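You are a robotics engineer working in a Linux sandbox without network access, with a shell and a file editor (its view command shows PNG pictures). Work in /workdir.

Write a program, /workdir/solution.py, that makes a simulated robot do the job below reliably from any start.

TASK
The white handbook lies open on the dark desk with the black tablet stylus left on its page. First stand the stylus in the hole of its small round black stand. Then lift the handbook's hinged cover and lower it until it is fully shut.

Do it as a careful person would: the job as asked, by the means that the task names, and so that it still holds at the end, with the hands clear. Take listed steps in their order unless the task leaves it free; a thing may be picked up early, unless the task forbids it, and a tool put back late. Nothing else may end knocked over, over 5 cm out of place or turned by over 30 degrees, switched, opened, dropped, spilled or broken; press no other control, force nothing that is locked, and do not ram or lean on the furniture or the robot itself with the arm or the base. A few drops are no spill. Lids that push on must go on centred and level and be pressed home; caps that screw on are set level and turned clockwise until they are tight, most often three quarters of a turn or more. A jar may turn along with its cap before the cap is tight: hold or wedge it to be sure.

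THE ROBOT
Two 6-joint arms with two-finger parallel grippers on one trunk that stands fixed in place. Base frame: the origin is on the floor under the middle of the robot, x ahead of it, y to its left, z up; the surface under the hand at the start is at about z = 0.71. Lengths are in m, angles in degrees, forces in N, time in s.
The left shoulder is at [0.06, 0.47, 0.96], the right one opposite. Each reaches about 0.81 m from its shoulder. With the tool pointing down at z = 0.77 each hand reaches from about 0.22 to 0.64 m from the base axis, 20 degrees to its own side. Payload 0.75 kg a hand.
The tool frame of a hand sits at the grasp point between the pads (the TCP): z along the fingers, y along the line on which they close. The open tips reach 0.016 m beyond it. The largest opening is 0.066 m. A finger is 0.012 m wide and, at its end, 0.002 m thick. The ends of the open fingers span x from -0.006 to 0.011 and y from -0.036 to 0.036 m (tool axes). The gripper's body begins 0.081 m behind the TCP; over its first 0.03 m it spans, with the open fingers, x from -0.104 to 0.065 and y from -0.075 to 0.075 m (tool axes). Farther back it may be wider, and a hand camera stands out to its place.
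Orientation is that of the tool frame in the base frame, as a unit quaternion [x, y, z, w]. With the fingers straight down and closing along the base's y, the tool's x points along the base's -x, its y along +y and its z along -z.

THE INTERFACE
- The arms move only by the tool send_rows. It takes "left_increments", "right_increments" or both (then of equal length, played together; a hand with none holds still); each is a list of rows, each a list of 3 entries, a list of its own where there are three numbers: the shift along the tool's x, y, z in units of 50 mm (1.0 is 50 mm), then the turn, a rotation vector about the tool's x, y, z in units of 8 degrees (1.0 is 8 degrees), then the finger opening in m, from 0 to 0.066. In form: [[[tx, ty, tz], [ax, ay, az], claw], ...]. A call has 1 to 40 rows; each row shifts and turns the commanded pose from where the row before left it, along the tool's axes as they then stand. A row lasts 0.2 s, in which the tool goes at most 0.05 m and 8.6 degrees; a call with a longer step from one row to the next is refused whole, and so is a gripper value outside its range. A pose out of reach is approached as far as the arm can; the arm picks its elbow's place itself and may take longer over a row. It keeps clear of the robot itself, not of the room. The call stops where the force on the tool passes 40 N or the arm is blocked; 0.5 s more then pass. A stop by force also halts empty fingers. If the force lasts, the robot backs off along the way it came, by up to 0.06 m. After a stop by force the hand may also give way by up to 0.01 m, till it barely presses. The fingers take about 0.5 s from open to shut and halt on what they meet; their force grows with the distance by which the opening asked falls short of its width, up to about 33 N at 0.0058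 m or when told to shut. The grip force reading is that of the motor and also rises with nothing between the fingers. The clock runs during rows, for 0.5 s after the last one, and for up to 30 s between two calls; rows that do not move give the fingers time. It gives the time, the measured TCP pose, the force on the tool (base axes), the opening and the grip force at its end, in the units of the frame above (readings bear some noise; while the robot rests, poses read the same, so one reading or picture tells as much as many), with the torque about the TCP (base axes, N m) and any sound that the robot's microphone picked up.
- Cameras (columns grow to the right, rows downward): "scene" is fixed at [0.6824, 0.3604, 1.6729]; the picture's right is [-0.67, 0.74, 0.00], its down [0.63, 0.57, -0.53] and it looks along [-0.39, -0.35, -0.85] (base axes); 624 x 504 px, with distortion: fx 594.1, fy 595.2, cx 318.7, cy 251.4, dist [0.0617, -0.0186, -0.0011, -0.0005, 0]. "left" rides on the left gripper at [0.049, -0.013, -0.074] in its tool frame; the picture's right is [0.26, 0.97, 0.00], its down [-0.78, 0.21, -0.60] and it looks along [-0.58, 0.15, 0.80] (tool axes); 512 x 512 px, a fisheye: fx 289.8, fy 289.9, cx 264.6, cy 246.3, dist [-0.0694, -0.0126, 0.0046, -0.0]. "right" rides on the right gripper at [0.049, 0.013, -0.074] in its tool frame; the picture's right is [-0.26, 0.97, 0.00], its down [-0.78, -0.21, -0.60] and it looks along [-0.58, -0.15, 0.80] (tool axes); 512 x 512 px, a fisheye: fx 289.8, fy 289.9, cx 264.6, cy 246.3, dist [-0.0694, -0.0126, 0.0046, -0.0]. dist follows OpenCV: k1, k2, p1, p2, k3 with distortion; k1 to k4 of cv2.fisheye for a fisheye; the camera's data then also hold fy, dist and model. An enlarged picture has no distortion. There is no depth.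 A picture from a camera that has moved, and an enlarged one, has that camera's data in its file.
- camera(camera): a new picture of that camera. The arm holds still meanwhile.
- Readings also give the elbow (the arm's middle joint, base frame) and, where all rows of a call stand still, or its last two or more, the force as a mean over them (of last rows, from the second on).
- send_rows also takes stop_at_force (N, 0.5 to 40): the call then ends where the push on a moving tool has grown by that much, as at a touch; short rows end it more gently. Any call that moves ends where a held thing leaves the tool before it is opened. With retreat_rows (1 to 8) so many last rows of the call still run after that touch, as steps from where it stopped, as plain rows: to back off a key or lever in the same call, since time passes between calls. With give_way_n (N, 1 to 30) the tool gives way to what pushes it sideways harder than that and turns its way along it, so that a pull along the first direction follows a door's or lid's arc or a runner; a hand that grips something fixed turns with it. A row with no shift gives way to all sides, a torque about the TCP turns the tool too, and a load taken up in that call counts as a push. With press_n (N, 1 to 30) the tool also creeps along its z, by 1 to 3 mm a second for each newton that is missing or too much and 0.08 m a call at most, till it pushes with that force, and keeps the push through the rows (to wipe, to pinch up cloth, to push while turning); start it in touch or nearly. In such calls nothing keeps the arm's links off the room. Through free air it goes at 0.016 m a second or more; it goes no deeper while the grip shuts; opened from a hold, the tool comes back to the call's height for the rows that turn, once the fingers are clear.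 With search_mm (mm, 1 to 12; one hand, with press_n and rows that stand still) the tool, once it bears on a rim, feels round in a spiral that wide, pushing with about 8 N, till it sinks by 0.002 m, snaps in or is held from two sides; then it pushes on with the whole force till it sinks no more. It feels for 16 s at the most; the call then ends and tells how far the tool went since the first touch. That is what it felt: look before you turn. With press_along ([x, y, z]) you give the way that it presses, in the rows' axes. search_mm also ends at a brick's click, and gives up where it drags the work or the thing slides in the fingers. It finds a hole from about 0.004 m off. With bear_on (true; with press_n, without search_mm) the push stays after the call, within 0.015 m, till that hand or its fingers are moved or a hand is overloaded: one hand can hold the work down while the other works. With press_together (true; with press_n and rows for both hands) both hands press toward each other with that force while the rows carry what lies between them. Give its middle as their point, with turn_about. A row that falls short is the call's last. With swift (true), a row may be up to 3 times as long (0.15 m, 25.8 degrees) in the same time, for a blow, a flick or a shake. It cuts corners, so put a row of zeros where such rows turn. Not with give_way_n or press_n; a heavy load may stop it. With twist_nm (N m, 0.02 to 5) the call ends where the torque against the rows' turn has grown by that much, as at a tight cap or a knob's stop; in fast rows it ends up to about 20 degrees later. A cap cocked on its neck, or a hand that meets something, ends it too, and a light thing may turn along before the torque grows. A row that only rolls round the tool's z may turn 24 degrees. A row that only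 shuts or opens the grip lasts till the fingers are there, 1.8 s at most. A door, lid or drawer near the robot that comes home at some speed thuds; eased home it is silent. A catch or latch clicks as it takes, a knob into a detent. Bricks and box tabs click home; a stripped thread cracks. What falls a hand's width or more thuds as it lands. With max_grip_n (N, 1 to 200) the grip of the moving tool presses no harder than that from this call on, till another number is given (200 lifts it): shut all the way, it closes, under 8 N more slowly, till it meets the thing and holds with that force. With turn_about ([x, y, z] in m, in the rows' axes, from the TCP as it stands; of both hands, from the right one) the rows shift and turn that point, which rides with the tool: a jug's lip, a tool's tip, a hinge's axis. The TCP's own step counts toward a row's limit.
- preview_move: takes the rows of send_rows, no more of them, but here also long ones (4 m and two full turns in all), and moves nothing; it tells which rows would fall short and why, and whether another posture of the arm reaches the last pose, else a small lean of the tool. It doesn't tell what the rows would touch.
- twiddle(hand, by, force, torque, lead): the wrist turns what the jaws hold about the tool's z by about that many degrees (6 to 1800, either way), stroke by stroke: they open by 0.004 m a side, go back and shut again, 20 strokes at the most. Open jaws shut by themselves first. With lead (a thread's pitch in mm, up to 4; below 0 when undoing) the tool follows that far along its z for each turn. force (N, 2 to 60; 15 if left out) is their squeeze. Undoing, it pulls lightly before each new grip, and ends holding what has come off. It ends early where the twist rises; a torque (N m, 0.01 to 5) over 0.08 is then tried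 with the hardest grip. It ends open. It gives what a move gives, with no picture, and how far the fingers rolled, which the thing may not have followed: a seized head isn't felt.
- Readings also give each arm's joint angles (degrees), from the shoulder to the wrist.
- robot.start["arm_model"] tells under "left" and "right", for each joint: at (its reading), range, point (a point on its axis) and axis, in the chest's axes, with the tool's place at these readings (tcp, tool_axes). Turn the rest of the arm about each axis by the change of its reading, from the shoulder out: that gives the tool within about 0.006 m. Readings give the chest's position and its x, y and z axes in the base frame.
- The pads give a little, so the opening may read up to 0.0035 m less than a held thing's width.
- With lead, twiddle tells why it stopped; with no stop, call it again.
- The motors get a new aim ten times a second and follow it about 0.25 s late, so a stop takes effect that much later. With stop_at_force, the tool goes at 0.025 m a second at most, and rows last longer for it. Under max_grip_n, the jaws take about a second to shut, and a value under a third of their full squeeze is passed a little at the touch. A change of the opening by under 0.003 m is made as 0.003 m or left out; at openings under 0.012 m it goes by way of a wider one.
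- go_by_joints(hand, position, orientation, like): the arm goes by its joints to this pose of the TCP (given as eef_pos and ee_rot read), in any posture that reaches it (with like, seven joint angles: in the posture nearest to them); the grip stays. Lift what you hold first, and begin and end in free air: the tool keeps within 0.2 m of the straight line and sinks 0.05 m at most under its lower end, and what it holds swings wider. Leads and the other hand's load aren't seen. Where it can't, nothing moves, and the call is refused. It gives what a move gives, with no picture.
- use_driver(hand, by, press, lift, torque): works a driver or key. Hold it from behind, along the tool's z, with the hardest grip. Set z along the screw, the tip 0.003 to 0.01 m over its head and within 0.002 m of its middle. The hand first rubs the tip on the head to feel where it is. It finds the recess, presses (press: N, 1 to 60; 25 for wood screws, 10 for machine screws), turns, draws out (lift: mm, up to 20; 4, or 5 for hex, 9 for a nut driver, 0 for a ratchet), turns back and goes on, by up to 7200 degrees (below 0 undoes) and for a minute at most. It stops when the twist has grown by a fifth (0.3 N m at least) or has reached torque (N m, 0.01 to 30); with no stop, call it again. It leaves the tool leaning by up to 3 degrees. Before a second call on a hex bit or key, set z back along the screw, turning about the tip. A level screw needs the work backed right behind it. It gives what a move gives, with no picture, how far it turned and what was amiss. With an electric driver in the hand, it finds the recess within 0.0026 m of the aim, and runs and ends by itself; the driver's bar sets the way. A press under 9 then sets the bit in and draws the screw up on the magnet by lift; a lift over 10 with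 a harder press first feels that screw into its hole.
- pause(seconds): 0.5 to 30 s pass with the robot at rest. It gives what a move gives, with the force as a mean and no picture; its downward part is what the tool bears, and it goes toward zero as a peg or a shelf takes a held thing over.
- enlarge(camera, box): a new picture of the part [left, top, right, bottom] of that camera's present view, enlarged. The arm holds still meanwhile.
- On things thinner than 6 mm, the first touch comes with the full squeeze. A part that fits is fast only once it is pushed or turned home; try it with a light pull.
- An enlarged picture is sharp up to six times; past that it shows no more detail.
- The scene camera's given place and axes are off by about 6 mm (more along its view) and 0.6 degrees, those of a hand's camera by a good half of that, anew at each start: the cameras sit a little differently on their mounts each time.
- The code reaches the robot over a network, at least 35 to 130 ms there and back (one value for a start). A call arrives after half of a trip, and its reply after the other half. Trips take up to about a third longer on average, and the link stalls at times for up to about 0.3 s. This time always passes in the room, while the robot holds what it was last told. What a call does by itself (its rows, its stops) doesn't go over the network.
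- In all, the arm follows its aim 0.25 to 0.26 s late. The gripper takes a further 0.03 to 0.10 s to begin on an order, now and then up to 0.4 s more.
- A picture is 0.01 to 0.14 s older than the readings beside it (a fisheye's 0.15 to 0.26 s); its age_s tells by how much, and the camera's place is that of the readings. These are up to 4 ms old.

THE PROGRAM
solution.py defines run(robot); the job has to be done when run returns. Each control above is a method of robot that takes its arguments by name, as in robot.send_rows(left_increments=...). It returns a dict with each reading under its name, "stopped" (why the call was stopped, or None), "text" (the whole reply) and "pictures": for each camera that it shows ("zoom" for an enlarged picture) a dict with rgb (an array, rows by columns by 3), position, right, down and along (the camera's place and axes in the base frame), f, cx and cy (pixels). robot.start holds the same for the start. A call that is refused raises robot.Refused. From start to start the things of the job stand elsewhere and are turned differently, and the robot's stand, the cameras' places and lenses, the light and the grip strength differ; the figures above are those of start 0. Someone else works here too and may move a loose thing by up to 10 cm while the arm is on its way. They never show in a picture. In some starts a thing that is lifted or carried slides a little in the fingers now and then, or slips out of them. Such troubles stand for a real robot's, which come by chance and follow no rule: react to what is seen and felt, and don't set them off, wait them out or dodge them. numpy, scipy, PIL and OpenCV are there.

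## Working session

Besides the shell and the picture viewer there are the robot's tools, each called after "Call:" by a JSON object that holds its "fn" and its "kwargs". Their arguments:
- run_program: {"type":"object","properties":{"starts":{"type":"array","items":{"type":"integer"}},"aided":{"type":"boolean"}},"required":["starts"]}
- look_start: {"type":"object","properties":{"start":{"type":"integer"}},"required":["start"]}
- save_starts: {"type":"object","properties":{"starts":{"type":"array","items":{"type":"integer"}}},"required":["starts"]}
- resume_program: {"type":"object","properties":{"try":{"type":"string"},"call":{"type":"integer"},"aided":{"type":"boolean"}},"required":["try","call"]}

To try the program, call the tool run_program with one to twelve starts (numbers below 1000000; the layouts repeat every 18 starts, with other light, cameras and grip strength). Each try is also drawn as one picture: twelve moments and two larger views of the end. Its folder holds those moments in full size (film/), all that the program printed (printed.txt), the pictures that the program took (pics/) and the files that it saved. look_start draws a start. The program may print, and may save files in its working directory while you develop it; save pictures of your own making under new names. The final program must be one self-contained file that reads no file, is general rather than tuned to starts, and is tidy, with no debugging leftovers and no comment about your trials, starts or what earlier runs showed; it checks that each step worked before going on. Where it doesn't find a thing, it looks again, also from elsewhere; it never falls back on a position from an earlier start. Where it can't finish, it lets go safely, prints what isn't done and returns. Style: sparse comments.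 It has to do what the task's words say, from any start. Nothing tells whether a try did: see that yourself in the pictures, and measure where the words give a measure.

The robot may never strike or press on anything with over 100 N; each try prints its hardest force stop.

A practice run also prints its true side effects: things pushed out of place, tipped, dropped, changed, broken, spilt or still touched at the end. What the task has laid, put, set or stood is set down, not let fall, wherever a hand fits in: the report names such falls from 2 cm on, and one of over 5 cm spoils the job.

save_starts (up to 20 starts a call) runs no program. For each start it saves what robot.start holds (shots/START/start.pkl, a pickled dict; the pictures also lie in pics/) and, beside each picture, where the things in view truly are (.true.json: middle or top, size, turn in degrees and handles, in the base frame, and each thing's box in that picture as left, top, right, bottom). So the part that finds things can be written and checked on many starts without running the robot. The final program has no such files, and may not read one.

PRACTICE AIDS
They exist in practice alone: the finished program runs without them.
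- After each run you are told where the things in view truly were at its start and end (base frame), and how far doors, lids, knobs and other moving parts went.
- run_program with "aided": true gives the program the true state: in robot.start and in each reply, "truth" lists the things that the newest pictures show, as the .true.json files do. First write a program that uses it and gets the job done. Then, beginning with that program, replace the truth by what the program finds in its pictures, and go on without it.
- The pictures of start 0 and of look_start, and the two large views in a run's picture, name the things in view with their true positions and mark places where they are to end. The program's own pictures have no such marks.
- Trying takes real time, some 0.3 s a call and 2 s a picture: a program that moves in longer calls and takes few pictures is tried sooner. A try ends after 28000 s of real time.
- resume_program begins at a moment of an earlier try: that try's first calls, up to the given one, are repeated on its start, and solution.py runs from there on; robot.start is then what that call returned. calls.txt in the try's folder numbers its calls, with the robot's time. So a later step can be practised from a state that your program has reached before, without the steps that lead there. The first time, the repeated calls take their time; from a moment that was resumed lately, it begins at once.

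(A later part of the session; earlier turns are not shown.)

Call:
{"fn": "run_program", "kwargs": {"starts": [1,22,31,6,11,14], "aided": true}}

```text
start 1: the program ran to its end; ended at 269 s after 192 calls; force stops 0; side effects: none; picture: runs/020_start1/film.png
truly, at the start (base frame, m): stylus middle [0.394, 0.012, 0.73], turned -90.0 degrees; pen stand middle [0.307, -0.194, 0.723], turned -151.0 degrees; handbook cover middle [0.44, 0.269, 0.744], turned to 170.0 degrees (shut 0.0, open 170.0); handbook middle [0.44, 0.05, 0.717], turned -90.0 degrees; felt cleaning block middle [0.61, 0.25, 0.726], turned -78.0 degrees; low d piano key middle [0.625, -0.095, 0.734], turned to -0.0 degrees (shut 0.0, open 4.0); low c piano key middle [0.626, -0.072, 0.734], turned to -0.0 degrees (shut 0.0, open 4.0); low e piano key middle [0.633, -0.117, 0.734], turned to -0.0 degrees (shut 0.0, open 4.0); low f piano key middle [0.635, -0.135, 0.734], turned to -0.0 degrees (shut 0.0, open 4.0); low g piano key middle [0.634, -0.158, 0.734], turned to -0.0 degrees (shut 0.0, open 4.0); low c sharp piano key middle [0.648, -0.081, 0.739], turned to -0.0 degrees (shut 0.0, open 4.0); low a piano key middle [0.637, -0.18, 0.734], turned to -0.0 degrees (shut 0.0, open 4.0); low d sharp piano key middle [0.651, -0.102, 0.739], turned to -0.0 degrees (shut 0.0, open 4.0); test button middle [0.632, 0.385, 0.746], slid to -0.0 (shut 0.0, open 0.002); low f sharp piano key middle [0.657, -0.144, 0.739], turned to -0.0 degrees (shut 0.0, open 4.0); low b piano key middle [0.645, -0.202, 0.734], turned to -0.0 degrees (shut 0.0, open 4.0)
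truly, at the end (base frame, m): stylus middle [0.304, -0.201, 0.79], turned -178.0 degrees; pen stand middle [0.306, -0.195, 0.723], turned -150.0 degrees; handbook cover middle [0.439, 0.049, 0.725], turned to -0.0 degrees (shut 0.0, open 170.0); handbook middle [0.439, 0.05, 0.717], turned -90.0 degrees; felt cleaning block middle [0.61, 0.25, 0.726], turned -78.0 degrees
truly, parts that move: handbook cover turns from 0 (shut) to 170 (open) degrees: 170 at the start, -0 to 170 on the way, -0 at the end; low d piano key turns from 0 (shut) to 4 (open) degrees: -0 at the start, -0 to -0 on the way, -0 at the end; low c piano key turns from 0 (shut) to 4 (open) degrees: -0 at the start, -0 to -0 on the way, -0 at the end; low e piano key turns from 0 (shut) to 4 (open) degrees: -0 at the start, -0 to -0 on the way, -0 at the end; low f piano key turns from 0 (shut) to 4 (open) degrees: -0 at the start, -0 to -0 on the way, -0 at the end; low g piano key turns from 0 (shut) to 4 (open) degrees: -0 at the start, -0 to -0 on the way, -0 at the end; low c sharp piano key turns from 0 (shut) to 4 (open) degrees: -0 at the start, -0 to -0 on the way, -0 at the end; low a piano key turns from 0 (shut) to 4 (open) degrees: -0 at the start, -0 to -0 on the way, -0 at the end
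NOTE 240.2 heard thud

start 22: the program ran to its end; ended at 251 s after 188 calls; force stops 0; side effects: none; picture: runs/020_start22/film.png
truly, at the start (base frame, m): stylus middle [0.344, 0.013, 0.73], turned -90.0 degrees; pen stand middle [0.435, -0.194, 0.723], turned -57.0 degrees; handbook cover middle [0.39, 0.269, 0.744], turned to 170.0 degrees (shut 0.0, open 170.0); felt cleaning block middle [0.56, 0.25, 0.726], turned -78.0 degrees; handbook middle [0.39, 0.05, 0.717], turned -90.0 degrees; test button middle [0.582, 0.385, 0.746], slid to -0.0 (shut 0.0, open 0.002); cord tester middle [0.6, 0.385, 0.726], turned -90.0 degrees; low c piano key middle [0.576, -0.072, 0.734], turned to -0.0 degrees (shut 0.0, open 4.0); low d piano key middle [0.575, -0.095, 0.734], turned to -0.0 degrees (shut 0.0, open 4.0); low e piano key middle [0.583, -0.117, 0.734], turned to -0.0 degrees (shut 0.0, open 4.0); low c sharp piano key middle [0.598, -0.081, 0.739], turned to -0.0 degrees (shut 0.0, open 4.0); low f piano key middle [0.585, -0.135, 0.734], turned to -0.0 degrees (shut 0.0, open 4.0); low d sharp piano key middle [0.601, -0.102, 0.739], turned to -0.0 degrees (shut 0.0, open 4.0); low g piano key middle [0.584, -0.158, 0.734], turned to -0.0 degrees (shut 0.0, open 4.0)
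truly, at the end (base frame, m): stylus middle [0.438, -0.193, 0.79], turned -172.0 degrees; pen stand middle [0.436, -0.194, 0.723], turned -58.0 degrees; handbook cover middle [0.39, 0.049, 0.725], turned to -0.0 degrees (shut 0.0, open 170.0); handbook middle [0.39, 0.05, 0.717], turned -90.0 degrees; felt cleaning block middle [0.56, 0.25, 0.726], turned -78.0 degrees; low a piano key middle [0.587, -0.18, 0.734], turned to -0.0 degrees (shut 0.0, open 4.0); high d piano key middle [0.596, -0.243, 0.734], turned to -0.0 degrees (shut 0.0, open 4.0); low g piano key middle [0.584, -0.158, 0.734], turned to -0.0 degrees (shut 0.0, open 4.0); low b piano key middle [0.595, -0.201, 0.734], turned to -0.0 degrees (shut 0.0, open 4.0); high c piano key middle [0.598, -0.22, 0.734], turned to -0.0 degrees (shut 0.0, open 4.0); high e piano key middle [0.604, -0.265, 0.734], turned to -0.0 degrees (shut 0.0, open 4.0); low f piano key middle [0.585, -0.135, 0.734], turned to -0.0 degrees (shut 0.0, open 4.0); high f piano key middle [0.607, -0.283, 0.734], turned to -0.0 degrees (shut 0.0, open 4.0); low e piano key middle [0.583, -0.117, 0.734], turned to -0.0 degrees (shut 0.0, open 4.0); high g piano key middle [0.606, -0.307, 0.734], turned to -0.0 degrees (shut 0.0, open 4.0); low d piano key middle [0.575, -0.095, 0.734], turned to -0.0 degrees (shut 0.0, open 4.0)
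truly, parts that move: handbook cover turns from 0 (shut) to 170 (open) degrees: 170 at the start, -0 to 170 on the way, -0 at the end; test button slides from 0 (shut) to 2 (open) mm: -0 at the start, -0 to -0 on the way, -0 at the end; low c piano key turns from 0 (shut) to 4 (open) degrees: -0 at the start, -0 to -0 on the way, -0 at the end; low d piano key turns from 0 (shut) to 4 (open) degrees: -0 at the start, -0 to -0 on the way, -0 at the end; low e piano key turns from 0 (shut) to 4 (open) degrees: -0 at the start, -0 to -0 on the way, -0 at the end; low c sharp piano key turns from 0 (shut) to 4 (open) degrees: -0 at the start, -0 to -0 on the way, -0 at the end; low f piano key turns from 0 (shut) to 4 (open) degrees: -0 at the start, -0 to -0 on the way, -0 at the end; low d sharp piano key turns from 0 (shut) to 4 (open) degrees: -0 at the start, -0 to -0 on the way, -0 at the end
NOTE 210.9 heard thud

start 31: the program ran to its end; ended at 250 s after 184 calls; force stops 0; side effects: none; picture: runs/020_start31/film.png
truly, at the start (base frame, m): stylus middle [0.344, 0.013, 0.73], turned -90.0 degrees; pen stand middle [0.293, -0.149, 0.723], turned -121.0 degrees; handbook cover middle [0.39, 0.269, 0.744], turned to 170.0 degrees (shut 0.0, open 170.0); handbook middle [0.39, 0.05, 0.717], turned -90.0 degrees; low c piano key middle [0.576, -0.072, 0.734], turned to -0.0 degrees (shut 0.0, open 4.0); low d piano key middle [0.575, -0.095, 0.734], turned to -0.0 degrees (shut 0.0, open 4.0); low e piano key middle [0.583, -0.117, 0.734], turned to -0.0 degrees (shut 0.0, open 4.0); low c sharp piano key middle [0.598, -0.081, 0.739], turned to -0.0 degrees (shut 0.0, open 4.0); low f piano key middle [0.585, -0.135, 0.734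], turned to -0.0 degrees (shut 0.0, open 4.0); low d sharp piano key middle [0.601, -0.102, 0.739], turned to -0.0 degrees (shut 0.0, open 4.0); low g piano key middle [0.584, -0.158, 0.734], turned to -0.0 degrees (shut 0.0, open 4.0)
truly, at the end (base frame, m): stylus middle [0.294, -0.152, 0.79], turned -167.0 degrees; pen stand middle [0.289, -0.148, 0.723], turned -123.0 degrees; handbook cover middle [0.39, 0.049, 0.725], turned to -0.0 degrees (shut 0.0, open 170.0); handbook middle [0.39, 0.05, 0.717], turned -90.0 degrees; felt cleaning block middle [0.56, 0.25, 0.726], turned -78.0 degrees; high d piano key middle [0.596, -0.243, 0.734], turned to -0.0 degrees (shut 0.0, open 4.0); test button middle [0.582, 0.385, 0.746], slid to -0.0 (shut 0.0, open 0.002); low a piano key middle [0.587, -0.18, 0.734], turned to -0.0 degrees (shut 0.0, open 4.0); high c piano key middle [0.598, -0.22, 0.734], turned to -0.0 degrees (shut 0.0, open 4.0); low b piano key middle [0.595, -0.201, 0.734], turned to -0.0 degrees (shut 0.0, open 4.0); high e piano key middle [0.604, -0.265, 0.734], turned to -0.0 degrees (shut 0.0, open 4.0); low g piano key middle [0.584, -0.158, 0.734], turned to -0.0 degrees (shut 0.0, open 4.0); high f piano key middle [0.607, -0.283, 0.734], turned to -0.0 degrees (shut 0.0, open 4.0); high g piano key middle [0.606, -0.307, 0.734], turned to -0.0 degrees (shut 0.0, open 4.0); high c sharp piano key middle [0.62, -0.229, 0.739], turned to -0.0 degrees (shut 0.0, open 4.0); high a piano key middle [0.609, -0.328, 0.734], turned to -0.0 degrees (shut 0.0, open 4.0)
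truly, parts that move: handbook cover turns from 0 (shut) to 170 (open) degrees: 170 at the start, -0 to 170 on the way, -0 at the end; low c piano key turns from 0 (shut) to 4 (open) degrees: -0 at the start, -0 to -0 on the way, -0 at the end; low d piano key turns from 0 (shut) to 4 (open) degrees: -0 at the start, -0 to -0 on the way, -0 at the end; low e piano key turns from 0 (shut) to 4 (open) degrees: -0 at the start, -0 to -0 on the way, -0 at the end; low c sharp piano key turns from 0 (shut) to 4 (open) degrees: -0 at the start, -0 to -0 on the way, -0 at the end; low f piano key turns from 0 (shut) to 4 (open) degrees: -0 at the start, -0 to -0 on the way, -0 at the end; low d sharp piano key turns from 0 (shut) to 4 (open) degrees: -0 at the start, -0 to -0 on the way, -0 at the end; low g piano key turns from 0 (shut) to 4 (open) degrees: -0 at the start, -0 to -0 on the way, -0 at the end

start 6: the program ran to its end; ended at 261 s after 188 calls; force stops 0; side effects: none; picture: runs/020_start6/film.png
truly, at the start (base frame, m): stylus middle [0.344, -0.038, 0.73], turned -90.0 degrees; pen stand middle [0.398, -0.293, 0.723], turned 10.0 degrees; handbook cover middle [0.39, 0.219, 0.744], turned to 170.0 degrees (shut 0.0, open 170.0); handbook middle [0.39, 0.0, 0.717], turned -90.0 degrees; felt cleaning block middle [0.56, 0.2, 0.726], turned -78.0 degrees; low d piano key middle [0.575, -0.145, 0.734], turned to -0.0 degrees (shut 0.0, open 4.0); low c piano key middle [0.576, -0.122, 0.734], turned to -0.0 degrees (shut 0.0, open 4.0); low e piano key middle [0.583, -0.167, 0.734], turned to -0.0 degrees (shut 0.0, open 4.0); low f piano key middle [0.585, -0.185, 0.734], turned to -0.0 degrees (shut 0.0, open 4.0);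 low g piano key middle [0.584, -0.208, 0.734], turned to -0.0 degrees (shut 0.0, open 4.0); low c sharp piano key middle [0.598, -0.131, 0.739], turned to -0.0 degrees (shut 0.0, open 4.0); low d sharp piano key middle [0.601, -0.152, 0.739], turned to -0.0 degrees (shut 0.0, open 4.0); low a piano key middle [0.587, -0.23, 0.734], turned to -0.0 degrees (shut 0.0, open 4.0); low f sharp piano key middle [0.607, -0.194, 0.739], turned to -0.0 degrees (shut 0.0, open 4.0); low b piano key middle [0.595, -0.252, 0.734], turned to -0.0 degrees (shut 0.0, open 4.0); low g sharp piano key middle [0.61, -0.215, 0.739], turned to -0.0 degrees (shut 0.0, open 4.0)
truly, at the end (base frame, m): stylus middle [0.399, -0.291, 0.79], turned 174.0 degrees; pen stand middle [0.397, -0.293, 0.723], turned 10.0 degrees; handbook cover middle [0.39, -0.001, 0.725], turned to -0.0 degrees (shut 0.0, open 170.0); felt cleaning block middle [0.56, 0.2, 0.726], turned -78.0 degrees; test button middle [0.582, 0.335, 0.746], slid to -0.0 (shut 0.0, open 0.002); low g piano key middle [0.584, -0.208, 0.734], turned to -0.0 degrees (shut 0.0, open 4.0); handbook middle [0.39, 0.0, 0.717], turned -90.0 degrees; low a piano key middle [0.587, -0.23, 0.734], turned to -0.0 degrees (shut 0.0, open 4.0); low f piano key middle [0.585, -0.185, 0.734], turned to -0.0 degrees (shut 0.0, open 4.0); cord tester middle [0.6, 0.335, 0.726], turned -90.0 degrees; low d piano key middle [0.575, -0.145, 0.734], turned to -0.0 degrees (shut 0.0, open 4.0); low e piano key middle [0.583, -0.167, 0.734], turned to -0.0 degrees (shut 0.0, open 4.0); low b piano key middle [0.595, -0.252, 0.734], turned to -0.0 degrees (shut 0.0, open 4.0); high c piano key middle [0.598, -0.27, 0.734], turned to -0.0 degrees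 (shut 0.0, open 4.0); low c piano key middle [0.576, -0.122, 0.734], turned to -0.0 degrees (shut 0.0, open 4.0); high d piano key middle [0.596, -0.293, 0.734], turned to -0.0 degrees (shut 0.0, open 4.0)
truly, parts that move: handbook cover turns from 0 (shut) to 170 (open) degrees: 170 at the start, -0 to 170 on the way, -0 at the end; low d piano key turns from 0 (shut) to 4 (open) degrees: -0 at the start, -0 to -0 on the way, -0 at the end; low c piano key turns from 0 (shut) to 4 (open) degrees: -0 at the start, -0 to -0 on the way, -0 at the end; low e piano key turns from 0 (shut) to 4 (open) degrees: -0 at the start, -0 to -0 on the way, -0 at the end; low f piano key turns from 0 (shut) to 4 (open) degrees: -0 at the start, -0 to -0 on the way, -0 at the end; low g piano key turns from 0 (shut) to 4 (open) degrees: -0 at the start, -0 to -0 on the way, -0 at the end; low c sharp piano key turns from 0 (shut) to 4 (open) degrees: -0 at the start, -0 to -0 on the way, -0 at the end; low d sharp piano key turns from 0 (shut) to 4 (open) degrees: -0 at the start, -0 to -0 on the way, -0 at the end

start 11: the program ran to its end; ended at 248 s after 177 calls; force stops 0; side effects: none; picture: runs/020_start11/film.png
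truly, at the start (base frame, m): stylus middle [0.344, -0.038, 0.73], turned -90.0 degrees; pen stand middle [0.489, -0.175, 0.723], turned -69.0 degrees; handbook cover middle [0.39, 0.219, 0.744], turned to 170.0 degrees (shut 0.0, open 170.0); handbook middle [0.39, 0.0, 0.717], turned -90.0 degrees; low c piano key middle [0.576, -0.122, 0.734], turned to -0.0 degrees (shut 0.0, open 4.0); low d piano key middle [0.575, -0.145, 0.734], turned to -0.0 degrees (shut 0.0, open 4.0); low e piano key middle [0.583, -0.167, 0.734], turned to -0.0 degrees (shut 0.0, open 4.0); low c sharp piano key middle [0.598, -0.131, 0.739], turned to -0.0 degrees (shut 0.0, open 4.0); low f piano key middle [0.585, -0.185, 0.734], turned to -0.0 degrees (shut 0.0, open 4.0); low d sharp piano key middle [0.601, -0.152, 0.739], turned to -0.0 degrees (shut 0.0, open 4.0); low g piano key middle [0.584, -0.208, 0.734], turned to -0.0 degrees (shut 0.0, open 4.0); low f sharp piano key middle [0.607, -0.194, 0.739], turned to -0.0 degrees (shut 0.0, open 4.0); low a piano key middle [0.587, -0.23, 0.734], turned to -0.0 degrees (shut 0.0, open 4.0); low g sharp piano key middle [0.61, -0.215, 0.739], turned to -0.0 degrees (shut 0.0, open 4.0); low b piano key middle [0.595, -0.252, 0.734], turned to -0.0 degrees (shut 0.0, open 4.0); low a sharp piano key middle [0.613, -0.237, 0.739], turned to -0.0 degrees (shut 0.0, open 4.0)
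truly, at the end (base frame, m): stylus middle [0.487, -0.182, 0.79], turned -176.0 degrees; pen stand middle [0.489, -0.174, 0.723], turned -68.0 degrees; handbook cover middle [0.39, -0.001, 0.725], turned to -0.0 degrees (shut 0.0, open 170.0); felt cleaning block middle [0.56, 0.2, 0.726], turned -78.0 degrees; test button middle [0.582, 0.335, 0.746], slid to -0.0 (shut 0.0, open 0.002); low a piano key middle [0.587, -0.23, 0.734], turned to -0.0 degrees (shut 0.0, open 4.0); low g piano key middle [0.584, -0.208, 0.734], turned to -0.0 degrees (shut 0.0, open 4.0); handbook middle [0.39, 0.0, 0.717], turned -90.0 degrees; low b piano key middle [0.595, -0.252, 0.734], turned to -0.0 degrees (shut 0.0, open 4.0); low f piano key middle [0.585, -0.185, 0.734], turned to -0.0 degrees (shut 0.0, open 4.0); high c piano key middle [0.598, -0.27, 0.734], turned to -0.0 degrees (shut 0.0, open 4.0); high d piano key middle [0.596, -0.293, 0.734], turned to -0.0 degrees (shut 0.0, open 4.0); low e piano key middle [0.583, -0.167, 0.734], turned to -0.0 degrees (shut 0.0, open 4.0); low d piano key middle [0.575, -0.145, 0.734], turned to -0.0 degrees (shut 0.0, open 4.0); cord tester middle [0.6, 0.335, 0.726], turned -90.0 degrees; low g sharp piano key middle [0.61, -0.215, 0.739], turned to -0.0 degrees (shut 0.0, open 4.0)
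truly, parts that move: handbook cover turns from 0 (shut) to 170 (open) degrees: 170 at the start, -0 to 170 on the way, -0 at the end; low c piano key turns from 0 (shut) to 4 (open) degrees: -0 at the start, -0 to -0 on the way, -0 at the end; low d piano key turns from 0 (shut) to 4 (open) degrees: -0 at the start, -0 to -0 on the way, -0 at the end; low e piano key turns from 0 (shut) to 4 (open) degrees: -0 at the start, -0 to -0 on the way, -0 at the end; low c sharp piano key turns from 0 (shut) to 4 (open) degrees: -0 at the start, -0 to -0 on the way, -0 at the end; low f piano key turns from 0 (shut) to 4 (open) degrees: -0 at the start, -0 to -0 on the way, -0 at the end; low d sharp piano key turns from 0 (shut) to 4 (open) degrees: -0 at the start, -0 to -0 on the way, -0 at the end; low g piano key turns from 0 (shut) to 4 (open) degrees: -0 at the start, -0 to -0 on the way, -0 at the end
NOTE 218.6 heard thud

start 14: the program ran to its end; ended at 256 s after 178 calls; force stops 0; side effects: none; picture: runs/020_start14/film.png
truly, at the start (base frame, m): stylus middle [0.344, -0.038, 0.73], turned -90.0 degrees; pen stand middle [0.387, -0.25, 0.723], turned -37.0 degrees; handbook cover middle [0.39, 0.219, 0.744], turned to 170.0 degrees (shut 0.0, open 170.0); handbook middle [0.39, 0.0, 0.717], turned -90.0 degrees; low d piano key middle [0.575, -0.145, 0.734], turned to -0.0 degrees (shut 0.0, open 4.0); low c piano key middle [0.576, -0.122, 0.734], turned to -0.0 degrees (shut 0.0, open 4.0); low e piano key middle [0.583, -0.167, 0.734], turned to -0.0 degrees (shut 0.0, open 4.0); low f piano key middle [0.585, -0.185, 0.734], turned to -0.0 degrees (shut 0.0, open 4.0); low g piano key middle [0.584, -0.208, 0.734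], turned to -0.0 degrees (shut 0.0, open 4.0); low c sharp piano key middle [0.598, -0.131, 0.739], turned to -0.0 degrees (shut 0.0, open 4.0); low d sharp piano key middle [0.601, -0.152, 0.739], turned to -0.0 degrees (shut 0.0, open 4.0); low a piano key middle [0.587, -0.23, 0.734], turned to -0.0 degrees (shut 0.0, open 4.0); low f sharp piano key middle [0.607, -0.194, 0.739], turned to -0.0 degrees (shut 0.0, open 4.0); low g sharp piano key middle [0.61, -0.215, 0.739], turned to -0.0 degrees (shut 0.0, open 4.0); low b piano key middle [0.595, -0.252, 0.734], turned to -0.0 degrees (shut 0.0, open 4.0); low a sharp piano key middle [0.613, -0.237, 0.739], turned to -0.0 degrees (shut 0.0, open 4.0)
truly, at the end (base frame, m): stylus middle [0.391, -0.252, 0.79], turned -168.0 degrees; pen stand middle [0.388, -0.25, 0.723], turned -37.0 degrees; handbook cover middle [0.39, -0.001, 0.725], turned to -0.0 degrees (shut 0.0, open 170.0); felt cleaning block middle [0.56, 0.2, 0.726], turned -78.0 degrees; test button middle [0.582, 0.335, 0.746], slid to -0.0 (shut 0.0, open 0.002); handbook middle [0.39, 0.0, 0.717], turned -90.0 degrees; low g piano key middle [0.584, -0.208, 0.734], turned to -0.0 degrees (shut 0.0, open 4.0); low a piano key middle [0.587, -0.23, 0.734], turned to -0.0 degrees (shut 0.0, open 4.0); low f piano key middle [0.585, -0.185, 0.734], turned to -0.0 degrees (shut 0.0, open 4.0); low b piano key middle [0.595, -0.252, 0.734], turned to -0.0 degrees (shut 0.0, open 4.0); low e piano key middle [0.583, -0.167, 0.734], turned to -0.0 degrees (shut 0.0, open 4.0); low d piano key middle [0.575, -0.145, 0.734], turned to -0.0 degrees (shut 0.0, open 4.0); high c piano key middle [0.598, -0.27, 0.734], turned to -0.0 degrees (shut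 0.0, open 4.0); high d piano key middle [0.596, -0.293, 0.734], turned to -0.0 degrees (shut 0.0, open 4.0); cord tester middle [0.6, 0.335, 0.726], turned -90.0 degrees; low c piano key middle [0.576, -0.122, 0.734], turned to -0.0 degrees (shut 0.0, open 4.0)
truly, parts that move: handbook cover turns from 0 (shut) to 170 (open) degrees: 170 at the start, -0 to 170 on the way, -0 at the end; low d piano key turns from 0 (shut) to 4 (open) degrees: -0 at the start, -0 to -0 on the way, -0 at the end; low c piano key turns from 0 (shut) to 4 (open) degrees: -0 at the start, -0 to -0 on the way, -0 at the end; low e piano key turns from 0 (shut) to 4 (open) degrees: -0 at the start, -0 to -0 on the way, -0 at the end; low f piano key turns from 0 (shut) to 4 (open) degrees: -0 at the start, -0 to -0 on the way, -0 at the end; low g piano key turns from 0 (shut) to 4 (open) degrees: -0 at the start, -0 to -0 on the way, -0 at the end; low c sharp piano key turns from 0 (shut) to 4 (open) degrees: -0 at the start, -0 to -0 on the way, -0 at the end; low d sharp piano key turns from 0 (shut) to 4 (open) degrees: -0 at the start, -0 to -0 on the way, -0 at the end
NOTE 228.7 heard thud
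```

```bash
cd /workdir; for s in 1 22 31 6 11 14; do echo == $s; grep -a "grasp\|miss\|touched\|gripped\|^aim\|^sunk\|released\|^cover\|BAD\|drift\|reach\|^over left 83\|lower 2 \|lower 1 \|lower 0\|NOTE\|^stylus" runs/020_start$s/log.txt | sed 's/handbook cover//; s/pen stand/S/' | cut -c1-170; done
```

```text
== 1
stylus [388.9  16.  729.5] -1 t=20.8 stylus [[0.394, 0.012, 0.73], -90.0, 91]
grasp (0.07500000000000001, 35.0)
   touched [1.  0.9 0.6]
   miss [ 1.2 -1.2 -2.3]
   gripped 0.01 t=62.8 stylus [[0.391, 0.008, 0.757], -89.0, 90]
aim [ -3.3 -13.8  70.8] [0.8 0.7] middle [ -2.3 -12.9 147.3] t=81.0 stylus [[0.303, -0.208, 0.861], -177.0, 0] S [[0.307, -0.194, 0.723], -151.0, 0]
aim [-3.4 -1.  55.4] [ 0.2 -0.8] middle [ -3.2  -2.1 131.9] t=83.2 stylus [[0.303, -0.196, 0.845], -177.0, 1] S [[0.307, -0.194, 0.723], -151.0, 0]
sunk [2.  1.4 0.2] 0.01 t=103.8 stylus [[0.307, -0.195, 0.79], -177.0, 1] S [[0.306, -0.195, 0.723], -150.0, 0]
released t=108.8 stylus [[0.304, -0.201, 0.79], -178.0, 6] S [[0.306, -0.195, 0.723], -150.0, 0]
cover 0.61 0.22 [10.  10.   7.5] t=135.3  [[0.439, 0.268, 0.744], 170.0]
cover 0.01 0.94 [10.   8.7  7.5] t=190.5  [[0.439, 0.151, 0.836], 85.9]
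over left 83 t=192.1  [[0.439, 0.125, 0.831], 72.5]
lower 2 [-0.9  0.3  0.1] t=225.8  [[0.439, 0.048, 0.733], 4.2]
   reach right 10 [-0.5 -0.7 -0.3]
lower 1 [-0.5 -0.7 -0.3] t=237.4  [[0.439, 0.049, 0.73], 2.5]
lower 0.4 [-0.3 -1.7  0. ] t=238.8  [[0.439, 0.049, 0.727], 1.1]
NOTE 240.2 heard thud
lower 0.2 [0.7 1.1 1.3] t=243.8  [[0.439, 0.049, 0.725], -0.0]
lower 0.2 [-0.2  0.2 -1.4] t=246.5  [[0.439, 0.049, 0.725], -0.0]
lower 0.4 [-0.5 -0.9  0.7] t=248.1  [[0.439, 0.049, 0.725], -0.0]
cover -0.0 0.96 [ 8.1 10.   7.5] t=257.2  [[0.439, 0.049, 0.725], -0.0]
== 22
stylus [356.5  16.3 729.5] 0 t=19.6 stylus [[0.344, 0.013, 0.73], -90.0, 91]
grasp (0.07500000000000001, 35.0)
   miss [ 0.3 -0.1 -1.1]
   gripped 0.01 t=40.1 stylus [[0.342, 0.009, 0.761], -89.0, 90]
aim [ 0.6 -0.2 69.1] [-0.7 -0.6] middle [ -0.4  -1.  145.6] t=58.0 stylus [[0.436, -0.194, 0.86], -171.0, 0] S [[0.435, -0.194, 0.723], -57.0, 0]
aim [ 1.   1.  56.6] [0.  0.6] middle [  1.1   1.8 133.1] t=62.0 stylus [[0.437, -0.191, 0.848], -171.0, 1] S [[0.435, -0.194, 0.723], -57.0, 0]
sunk [ 1.2  1.7 -0.1] 0.01 t=82.3 stylus [[0.438, -0.193, 0.79], -172.0, 2] S [[0.436, -0.194, 0.723], -58.0, 0]
released t=87.3 stylus [[0.438, -0.193, 0.79], -172.0, 2] S [[0.436, -0.194, 0.723], -58.0, 0]
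cover 0.86 0.48 [10. 10. 10.] t=112.1  [[0.39, 0.269, 0.744], 170.0]
cover 0.02 0.39 [10.  6. 10.] t=163.9  [[0.39, 0.154, 0.836], 87.0]
over left 83 t=165.6  [[0.39, 0.128, 0.832], 73.4]
   reach right 9 [-0.  -0.6 -0.1]
lower 2 [ 0.6 -1.5 -0. ] t=205.8  [[0.39, 0.05, 0.736], 5.8]
lower 1 [-1.3 -0.7  0.8] t=207.2  [[0.39, 0.049, 0.731], 3.2]
lower 0.4 [ 0.1 -0.4  1.4] t=208.3  [[0.39, 0.049, 0.728], 1.7]
NOTE 210.9 heard thud
lower 0.2 [ 0.1 -1.  -0.4] t=216.2  [[0.39, 0.049, 0.725], -0.0]
   reach right 7 [ 0.5  0.5 -1. ]
lower 0.2 [ 0.5  0.5 -1. ] t=223.8  [[0.39, 0.049, 0.725], -0.0]
lower 0.4 [1.4 0.7 1. ] t=230.1  [[0.39, 0.049, 0.725], -0.0]
cover -0.01 1.0 [ 8.3 10.  10. ] t=239.0  [[0.39, 0.049, 0.725], -0.0]
== 31
stylus [338.4  24.1 729.5] 0 t=20.4 stylus [[0.344, 0.013, 0.73], -90.0, 91]
grasp (0.07500000000000001, 35.0)
   reach right 7 [-0.2 -0.6 -0.7]
   miss [7. 1. 0.]
   gripped 0.0098 t=52.4 stylus [[0.345, 0.006, 0.76], -90.0, 91]
aim [-3.1 -5.2 62.4] [-3.7 -0.5] middle [ -8.   -5.9 138.7] t=72.7 stylus [[0.287, -0.155, 0.852], -168.0, 2] S [[0.293, -0.149, 0.723], -121.0, 0]
aim [-0.3 -0.5 54.5] [0.7 0.5] middle [  0.7   0.2 131. ] t=74.7 stylus [[0.295, -0.149, 0.845], -169.0, 1] S [[0.293, -0.149, 0.723], -121.0, 0]
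sunk [-0.   1.  -1.8] 0.0098 t=96.4 stylus [[0.29, -0.149, 0.79], -168.0, 2] S [[0.289, -0.148, 0.723], -123.0, 0]
released t=101.4 stylus [[0.294, -0.152, 0.79], -167.0, 6] S [[0.289, -0.148, 0.723], -123.0, 0]
cover 1.0 0.31 [10. 10. 10.] t=128.4  [[0.39, 0.269, 0.744], 170.0]
cover 0.02 0.12 [10. 10. 10.] t=180.6  [[0.39, 0.156, 0.836], 87.8]
over left 83 t=182.1  [[0.39, 0.13, 0.832], 74.4]
lower 2 [0.4 0.3 1.4] t=211.7  [[0.39, 0.049, 0.734], 4.7]
   reach right 7 [-0.2 -0.1  1.9]
lower 1 [-0.2 -0.1  1.9] t=219.7  [[0.39, 0.049, 0.731], 2.8]
lower 0.4 [-0.3 -0.6  0.2] t=221.9  [[0.39, 0.049, 0.729], 1.8]
lower 0.2 [0.1 0.1 0. ] t=224.4  [[0.39, 0.049, 0.725], -0.0]
lower 0.2 [-1.2  0.3 -1.5] t=226.8  [[0.39, 0.049, 0.725], -0.0]
lower 0.4 [ 1.4  0.5 -0.2] t=229.3  [[0.39, 0.049, 0.725], -0.0]
cover 0.05 1.0 [ 8.8 10.  10. ] t=238.5  [[0.39, 0.049, 0.725], -0.0]
== 6
stylus [350.8 -42.6 729.5] 1 t=19.8 stylus [[0.344, -0.038, 0.73], -90.0, 91]
grasp (0.07500000000000001, 35.0)
   miss [ 0.6 -0.5 -0. ]
   gripped 0.0102 t=42.0 stylus [[0.344, -0.04, 0.764], -90.0, 91]
aim [  3.3 -13.2  72.2] [ 0.4 -0.9] middle [  3.8 -14.4 148.7] t=62.5 stylus [[0.401, -0.306, 0.862], 175.0, 1] S [[0.398, -0.293, 0.723], 10.0, 0]
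aim [-1.2  0.2 54.1] [-0.8  0.2] middle [ -2.2   0.5 130.6] t=69.1 stylus [[0.396, -0.291, 0.844], 175.0, 1] S [[0.398, -0.293, 0.723], 10.0, 0]
sunk [0.8 1.4 0.1] 0.0102 t=90.1 stylus [[0.398, -0.292, 0.79], 174.0, 2] S [[0.397, -0.293, 0.723], 10.0, 0]
released t=95.2 stylus [[0.399, -0.291, 0.79], 174.0, 2] S [[0.397, -0.293, 0.723], 10.0, 0]
cover 1.0 0.28 [10. 10. 10.] t=122.4  [[0.39, 0.219, 0.744], 170.0]
cover 0.04 0.58 [10. 10. 10.] t=182.2  [[0.39, 0.104, 0.836], 86.9]
over left 83 t=183.8  [[0.39, 0.078, 0.832], 73.4]
lower 2 [-0.9 -0.4  0.3] t=220.9  [[0.39, -0.001, 0.734], 4.5]
lower 1 [0.2 0.  0.4] t=222.4  [[0.39, -0.001, 0.73], 2.5]
lower 0.4 [0.4 0.7 0.1] t=223.8  [[0.39, -0.001, 0.725], -0.0]
lower 0.2 [-0.1 -0.7  0.7] t=225.0  [[0.39, -0.001, 0.725], -0.0]
lower 0.2 [1.5 0.9 0.7] t=231.3  [[0.39, -0.001, 0.725], -0.0]
lower 0.4 [-0.   0.1 -0.6] t=234.3  [[0.39, -0.001, 0.725], -0.0]
cover 0.02 1.0 [-0.9 10.  10. ] t=243.2  [[0.39, -0.001, 0.725], -0.0]
cover 0.01 1.0 [ 7.5 10.  10. ] t=249.4  [[0.39, -0.001, 0.725], -0.0]
== 11
stylus [338.2 -31.2 729.5] -1 t=19.8 stylus [[0.344, -0.038, 0.73], -90.0, 91]
grasp (0.07500000000000001, 35.0)
   miss [ 2.  -0.9 -0.1]
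   gripped 0.0101 t=45.6 stylus [[0.343, -0.042, 0.761], -90.0, 90]
aim [ 2.8  1.6 71.2] [0.8 0.5] middle [  3.8   2.2 147.7] t=62.9 stylus [[0.493, -0.174, 0.861], -175.0, 1] S [[0.489, -0.175, 0.723], -69.0, 0]
aim [ 0.2  0.1 56.1] [-0.4 -0.7] middle [ -0.3  -0.8 132.5] t=66.2 stylus [[0.489, -0.177, 0.846], -174.0, 1] S [[0.489, -0.175, 0.723], -69.0, 0]
sunk [ 2.   1.1 -1. ] 0.0101 t=92.5 stylus [[0.49, -0.175, 0.79], -175.0, 1] S [[0.489, -0.174, 0.723], -68.0, 0]
released t=97.7 stylus [[0.487, -0.182, 0.79], -176.0, 8] S [[0.489, -0.174, 0.723], -68.0, 0]
cover 0.96 0.49 [10. 10. 10.] t=126.1  [[0.39, 0.219, 0.744], 170.0]
cover -0.02 0.34 [ 6.6 -0.1  9.9] t=184.0  [[0.39, 0.103, 0.836], 86.5]
over left 83 t=185.8  [[0.39, 0.076, 0.831], 72.4]
lower 2 [-0.4 -0.2  0.3] t=214.5  [[0.39, -0.001, 0.735], 5.3]
lower 1 [ 0.4  0.2 -0.1] t=215.9  [[0.39, -0.001, 0.732], 3.6]
lower 0.4 [-0.5 -0.4 -0. ] t=217.2  [[0.39, -0.001, 0.729], 2.2]
NOTE 218.6 heard thud
lower 0.2 [0.3 0.  1.6] t=218.6  [[0.39, -0.001, 0.725], -0.0]
lower 0.2 [1.8 0.3 0.5] t=223.8  [[0.39, -0.001, 0.725], -0.0]
lower 0.4 [-0.6  0.7 -0.1] t=226.7  [[0.39, -0.001, 0.725], -0.0]
cover 0.0 1.0 [ 7.8 10.  10. ] t=235.4  [[0.39, -0.001, 0.725], -0.0]
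== 14
stylus [345.7 -40.1 729.5] 0 t=20.1 stylus [[0.344, -0.038, 0.73], -90.0, 91]
grasp (0.07500000000000001, 35.0)
   miss [ 0.9 -0.4 -0.2]
   gripped 0.0099 t=46.2 stylus [[0.341, -0.044, 0.759], -90.0, 90]
aim [ 0.2  0.4 65.3] [-0.1 -0.5] middle [  0.1  -0.3 141.8] t=65.1 stylus [[0.388, -0.25, 0.856], -168.0, 1] S [[0.387, -0.25, 0.723], -37.0, 0]
aim [-2.2  0.4 58.3] [0.1 0.3] middle [ -2.    0.8 134.8] t=67.2 stylus [[0.386, -0.25, 0.848], -167.0, 1] S [[0.387, -0.25, 0.723], -37.0, 0]
sunk [1.4 2.  0.3] 0.0099 t=88.6 stylus [[0.389, -0.249, 0.79], -168.0, 1] S [[0.388, -0.25, 0.723], -37.0, 0]
released t=93.8 stylus [[0.391, -0.252, 0.79], -168.0, 3] S [[0.388, -0.25, 0.723], -37.0, 0]
cover 1.0 0.37 [10. 10. 10.] t=121.4  [[0.39, 0.219, 0.744], 170.0]
cover 0.1 0.44 [10. 10. 10.] t=180.8  [[0.39, 0.103, 0.836], 86.6]
over left 83 t=182.5  [[0.39, 0.076, 0.831], 72.0]
   reach right 9 [0.7 0.4 1.7]
lower 2 [0.7 0.4 1.7] t=223.2  [[0.39, -0.001, 0.733], 4.2]
lower 1 [-0.9  0.1 -0.6] t=226.0  [[0.39, -0.001, 0.731], 3.0]
lower 0.4 [-0.7 -0.1 -1. ] t=227.3  [[0.39, -0.001, 0.728], 1.4]
NOTE 228.7 heard thud
lower 0.2 [0.3 0.2 1. ] t=228.7  [[0.39, -0.001, 0.725], -0.0]
lower 0.2 [ 0.3 -0.1 -0.1] t=230.2  [[0.39, -0.001, 0.725], -0.0]
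lower 0.4 [ 0.7  0.  -0.8] t=231.9  [[0.39, -0.001, 0.725], -0.0]
cover 0.04 1.0 [ 0.2 10.  10. ] t=241.0  [[0.39, -0.001, 0.725], -0.0]
cover 0.0 1.0 [ 5.8 10.   8.8] t=247.2  [[0.39, -0.001, 0.725], -0.0]
```

```bash
cd /workdir && for s in 020_start1 020_start22 020_start31 020_start6 020_start11 020_start14 017_start9 017_start10 016_start15; do echo $s $(ls runs/$s/pics/*scene.png | sed 's/.*\///; s/_scene.png//' | tr '\n' ' '); done; for d in runs/01[67]* runs/020*; do echo $d $(sed -n '/released/,$p' $d/log.txt | grep -a upright | sed 's/.*\] \([0-9.]*\) [0-9]* [0-9]*$/\1/' | tr '\n' ' '); done
python3 - <<'EOF'
import glob,cv2,numpy as np
ims=[]
for s in '020_start1 020_start22 020_start31 020_start6 020_start11 020_start14'.split():
    f=sorted(glob.glob(f'/workdir/runs/{s}/pics/*scene.png'))
    ims.append(np.vstack([cv2.resize(cv2.imread(x),(312,252)) for x in (f[-3],f[-2])]))
cv2.imwrite('/tmp/m.png',np.hstack(ims))
EOF
```

```text
020_start1 000 001 018 019 021 065 072 107 115 116 164 215 216
020_start22 000 001 018 019 021 048 056 092 101 102 149 209 210
020_start31 000 001 018 019 021 058 065 104 112 113 160 206 207
020_start6 000 001 017 018 020 047 059 098 107 108 160 205 209
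020_start11 000 001 017 018 020 051 062 103 112 113 163 199 200
020_start14 000 001 017 018 020 051 058 094 103 104 154 197 201
017_start9 000 001 017 018 020 055 067 072 108 117 118 166 206 210
017_start10 000 001 017 018 020 044 051 087 096 097 145 198 199
016_start15 000 001 017 018 020 051 058 095 104 105 155 191 192
runs/016_start15 0.7 0.74 0.69 0.63
runs/016_start16 0.63 0.72 0.7 0.72
runs/016_start7 0.65 0.69 0.63 0.69
runs/017_start1
runs/017_start10 0.67 0.74 0.78 0.78
runs/017_start13 0.59 0.8 0.57 0.91
runs/017_start17 0.83 0.57 0.78 0.56
runs/017_start4 0.56 0.67 0.48 0.7 0.85
runs/017_start9 0.69 0.67 0.67 0.7
runs/020_start1 0.89 0.76 0.83 0.85
runs/020_start11 0.72 0.72 0.74 0.7
runs/020_start14 0.63 0.65 0.61 0.72
runs/020_start22 0.81 0.76 0.72 0.69
runs/020_start31 0.57 0.59 0.57 0.63
runs/020_start6 0.69 0.54 0.65 0.31 0.76
```

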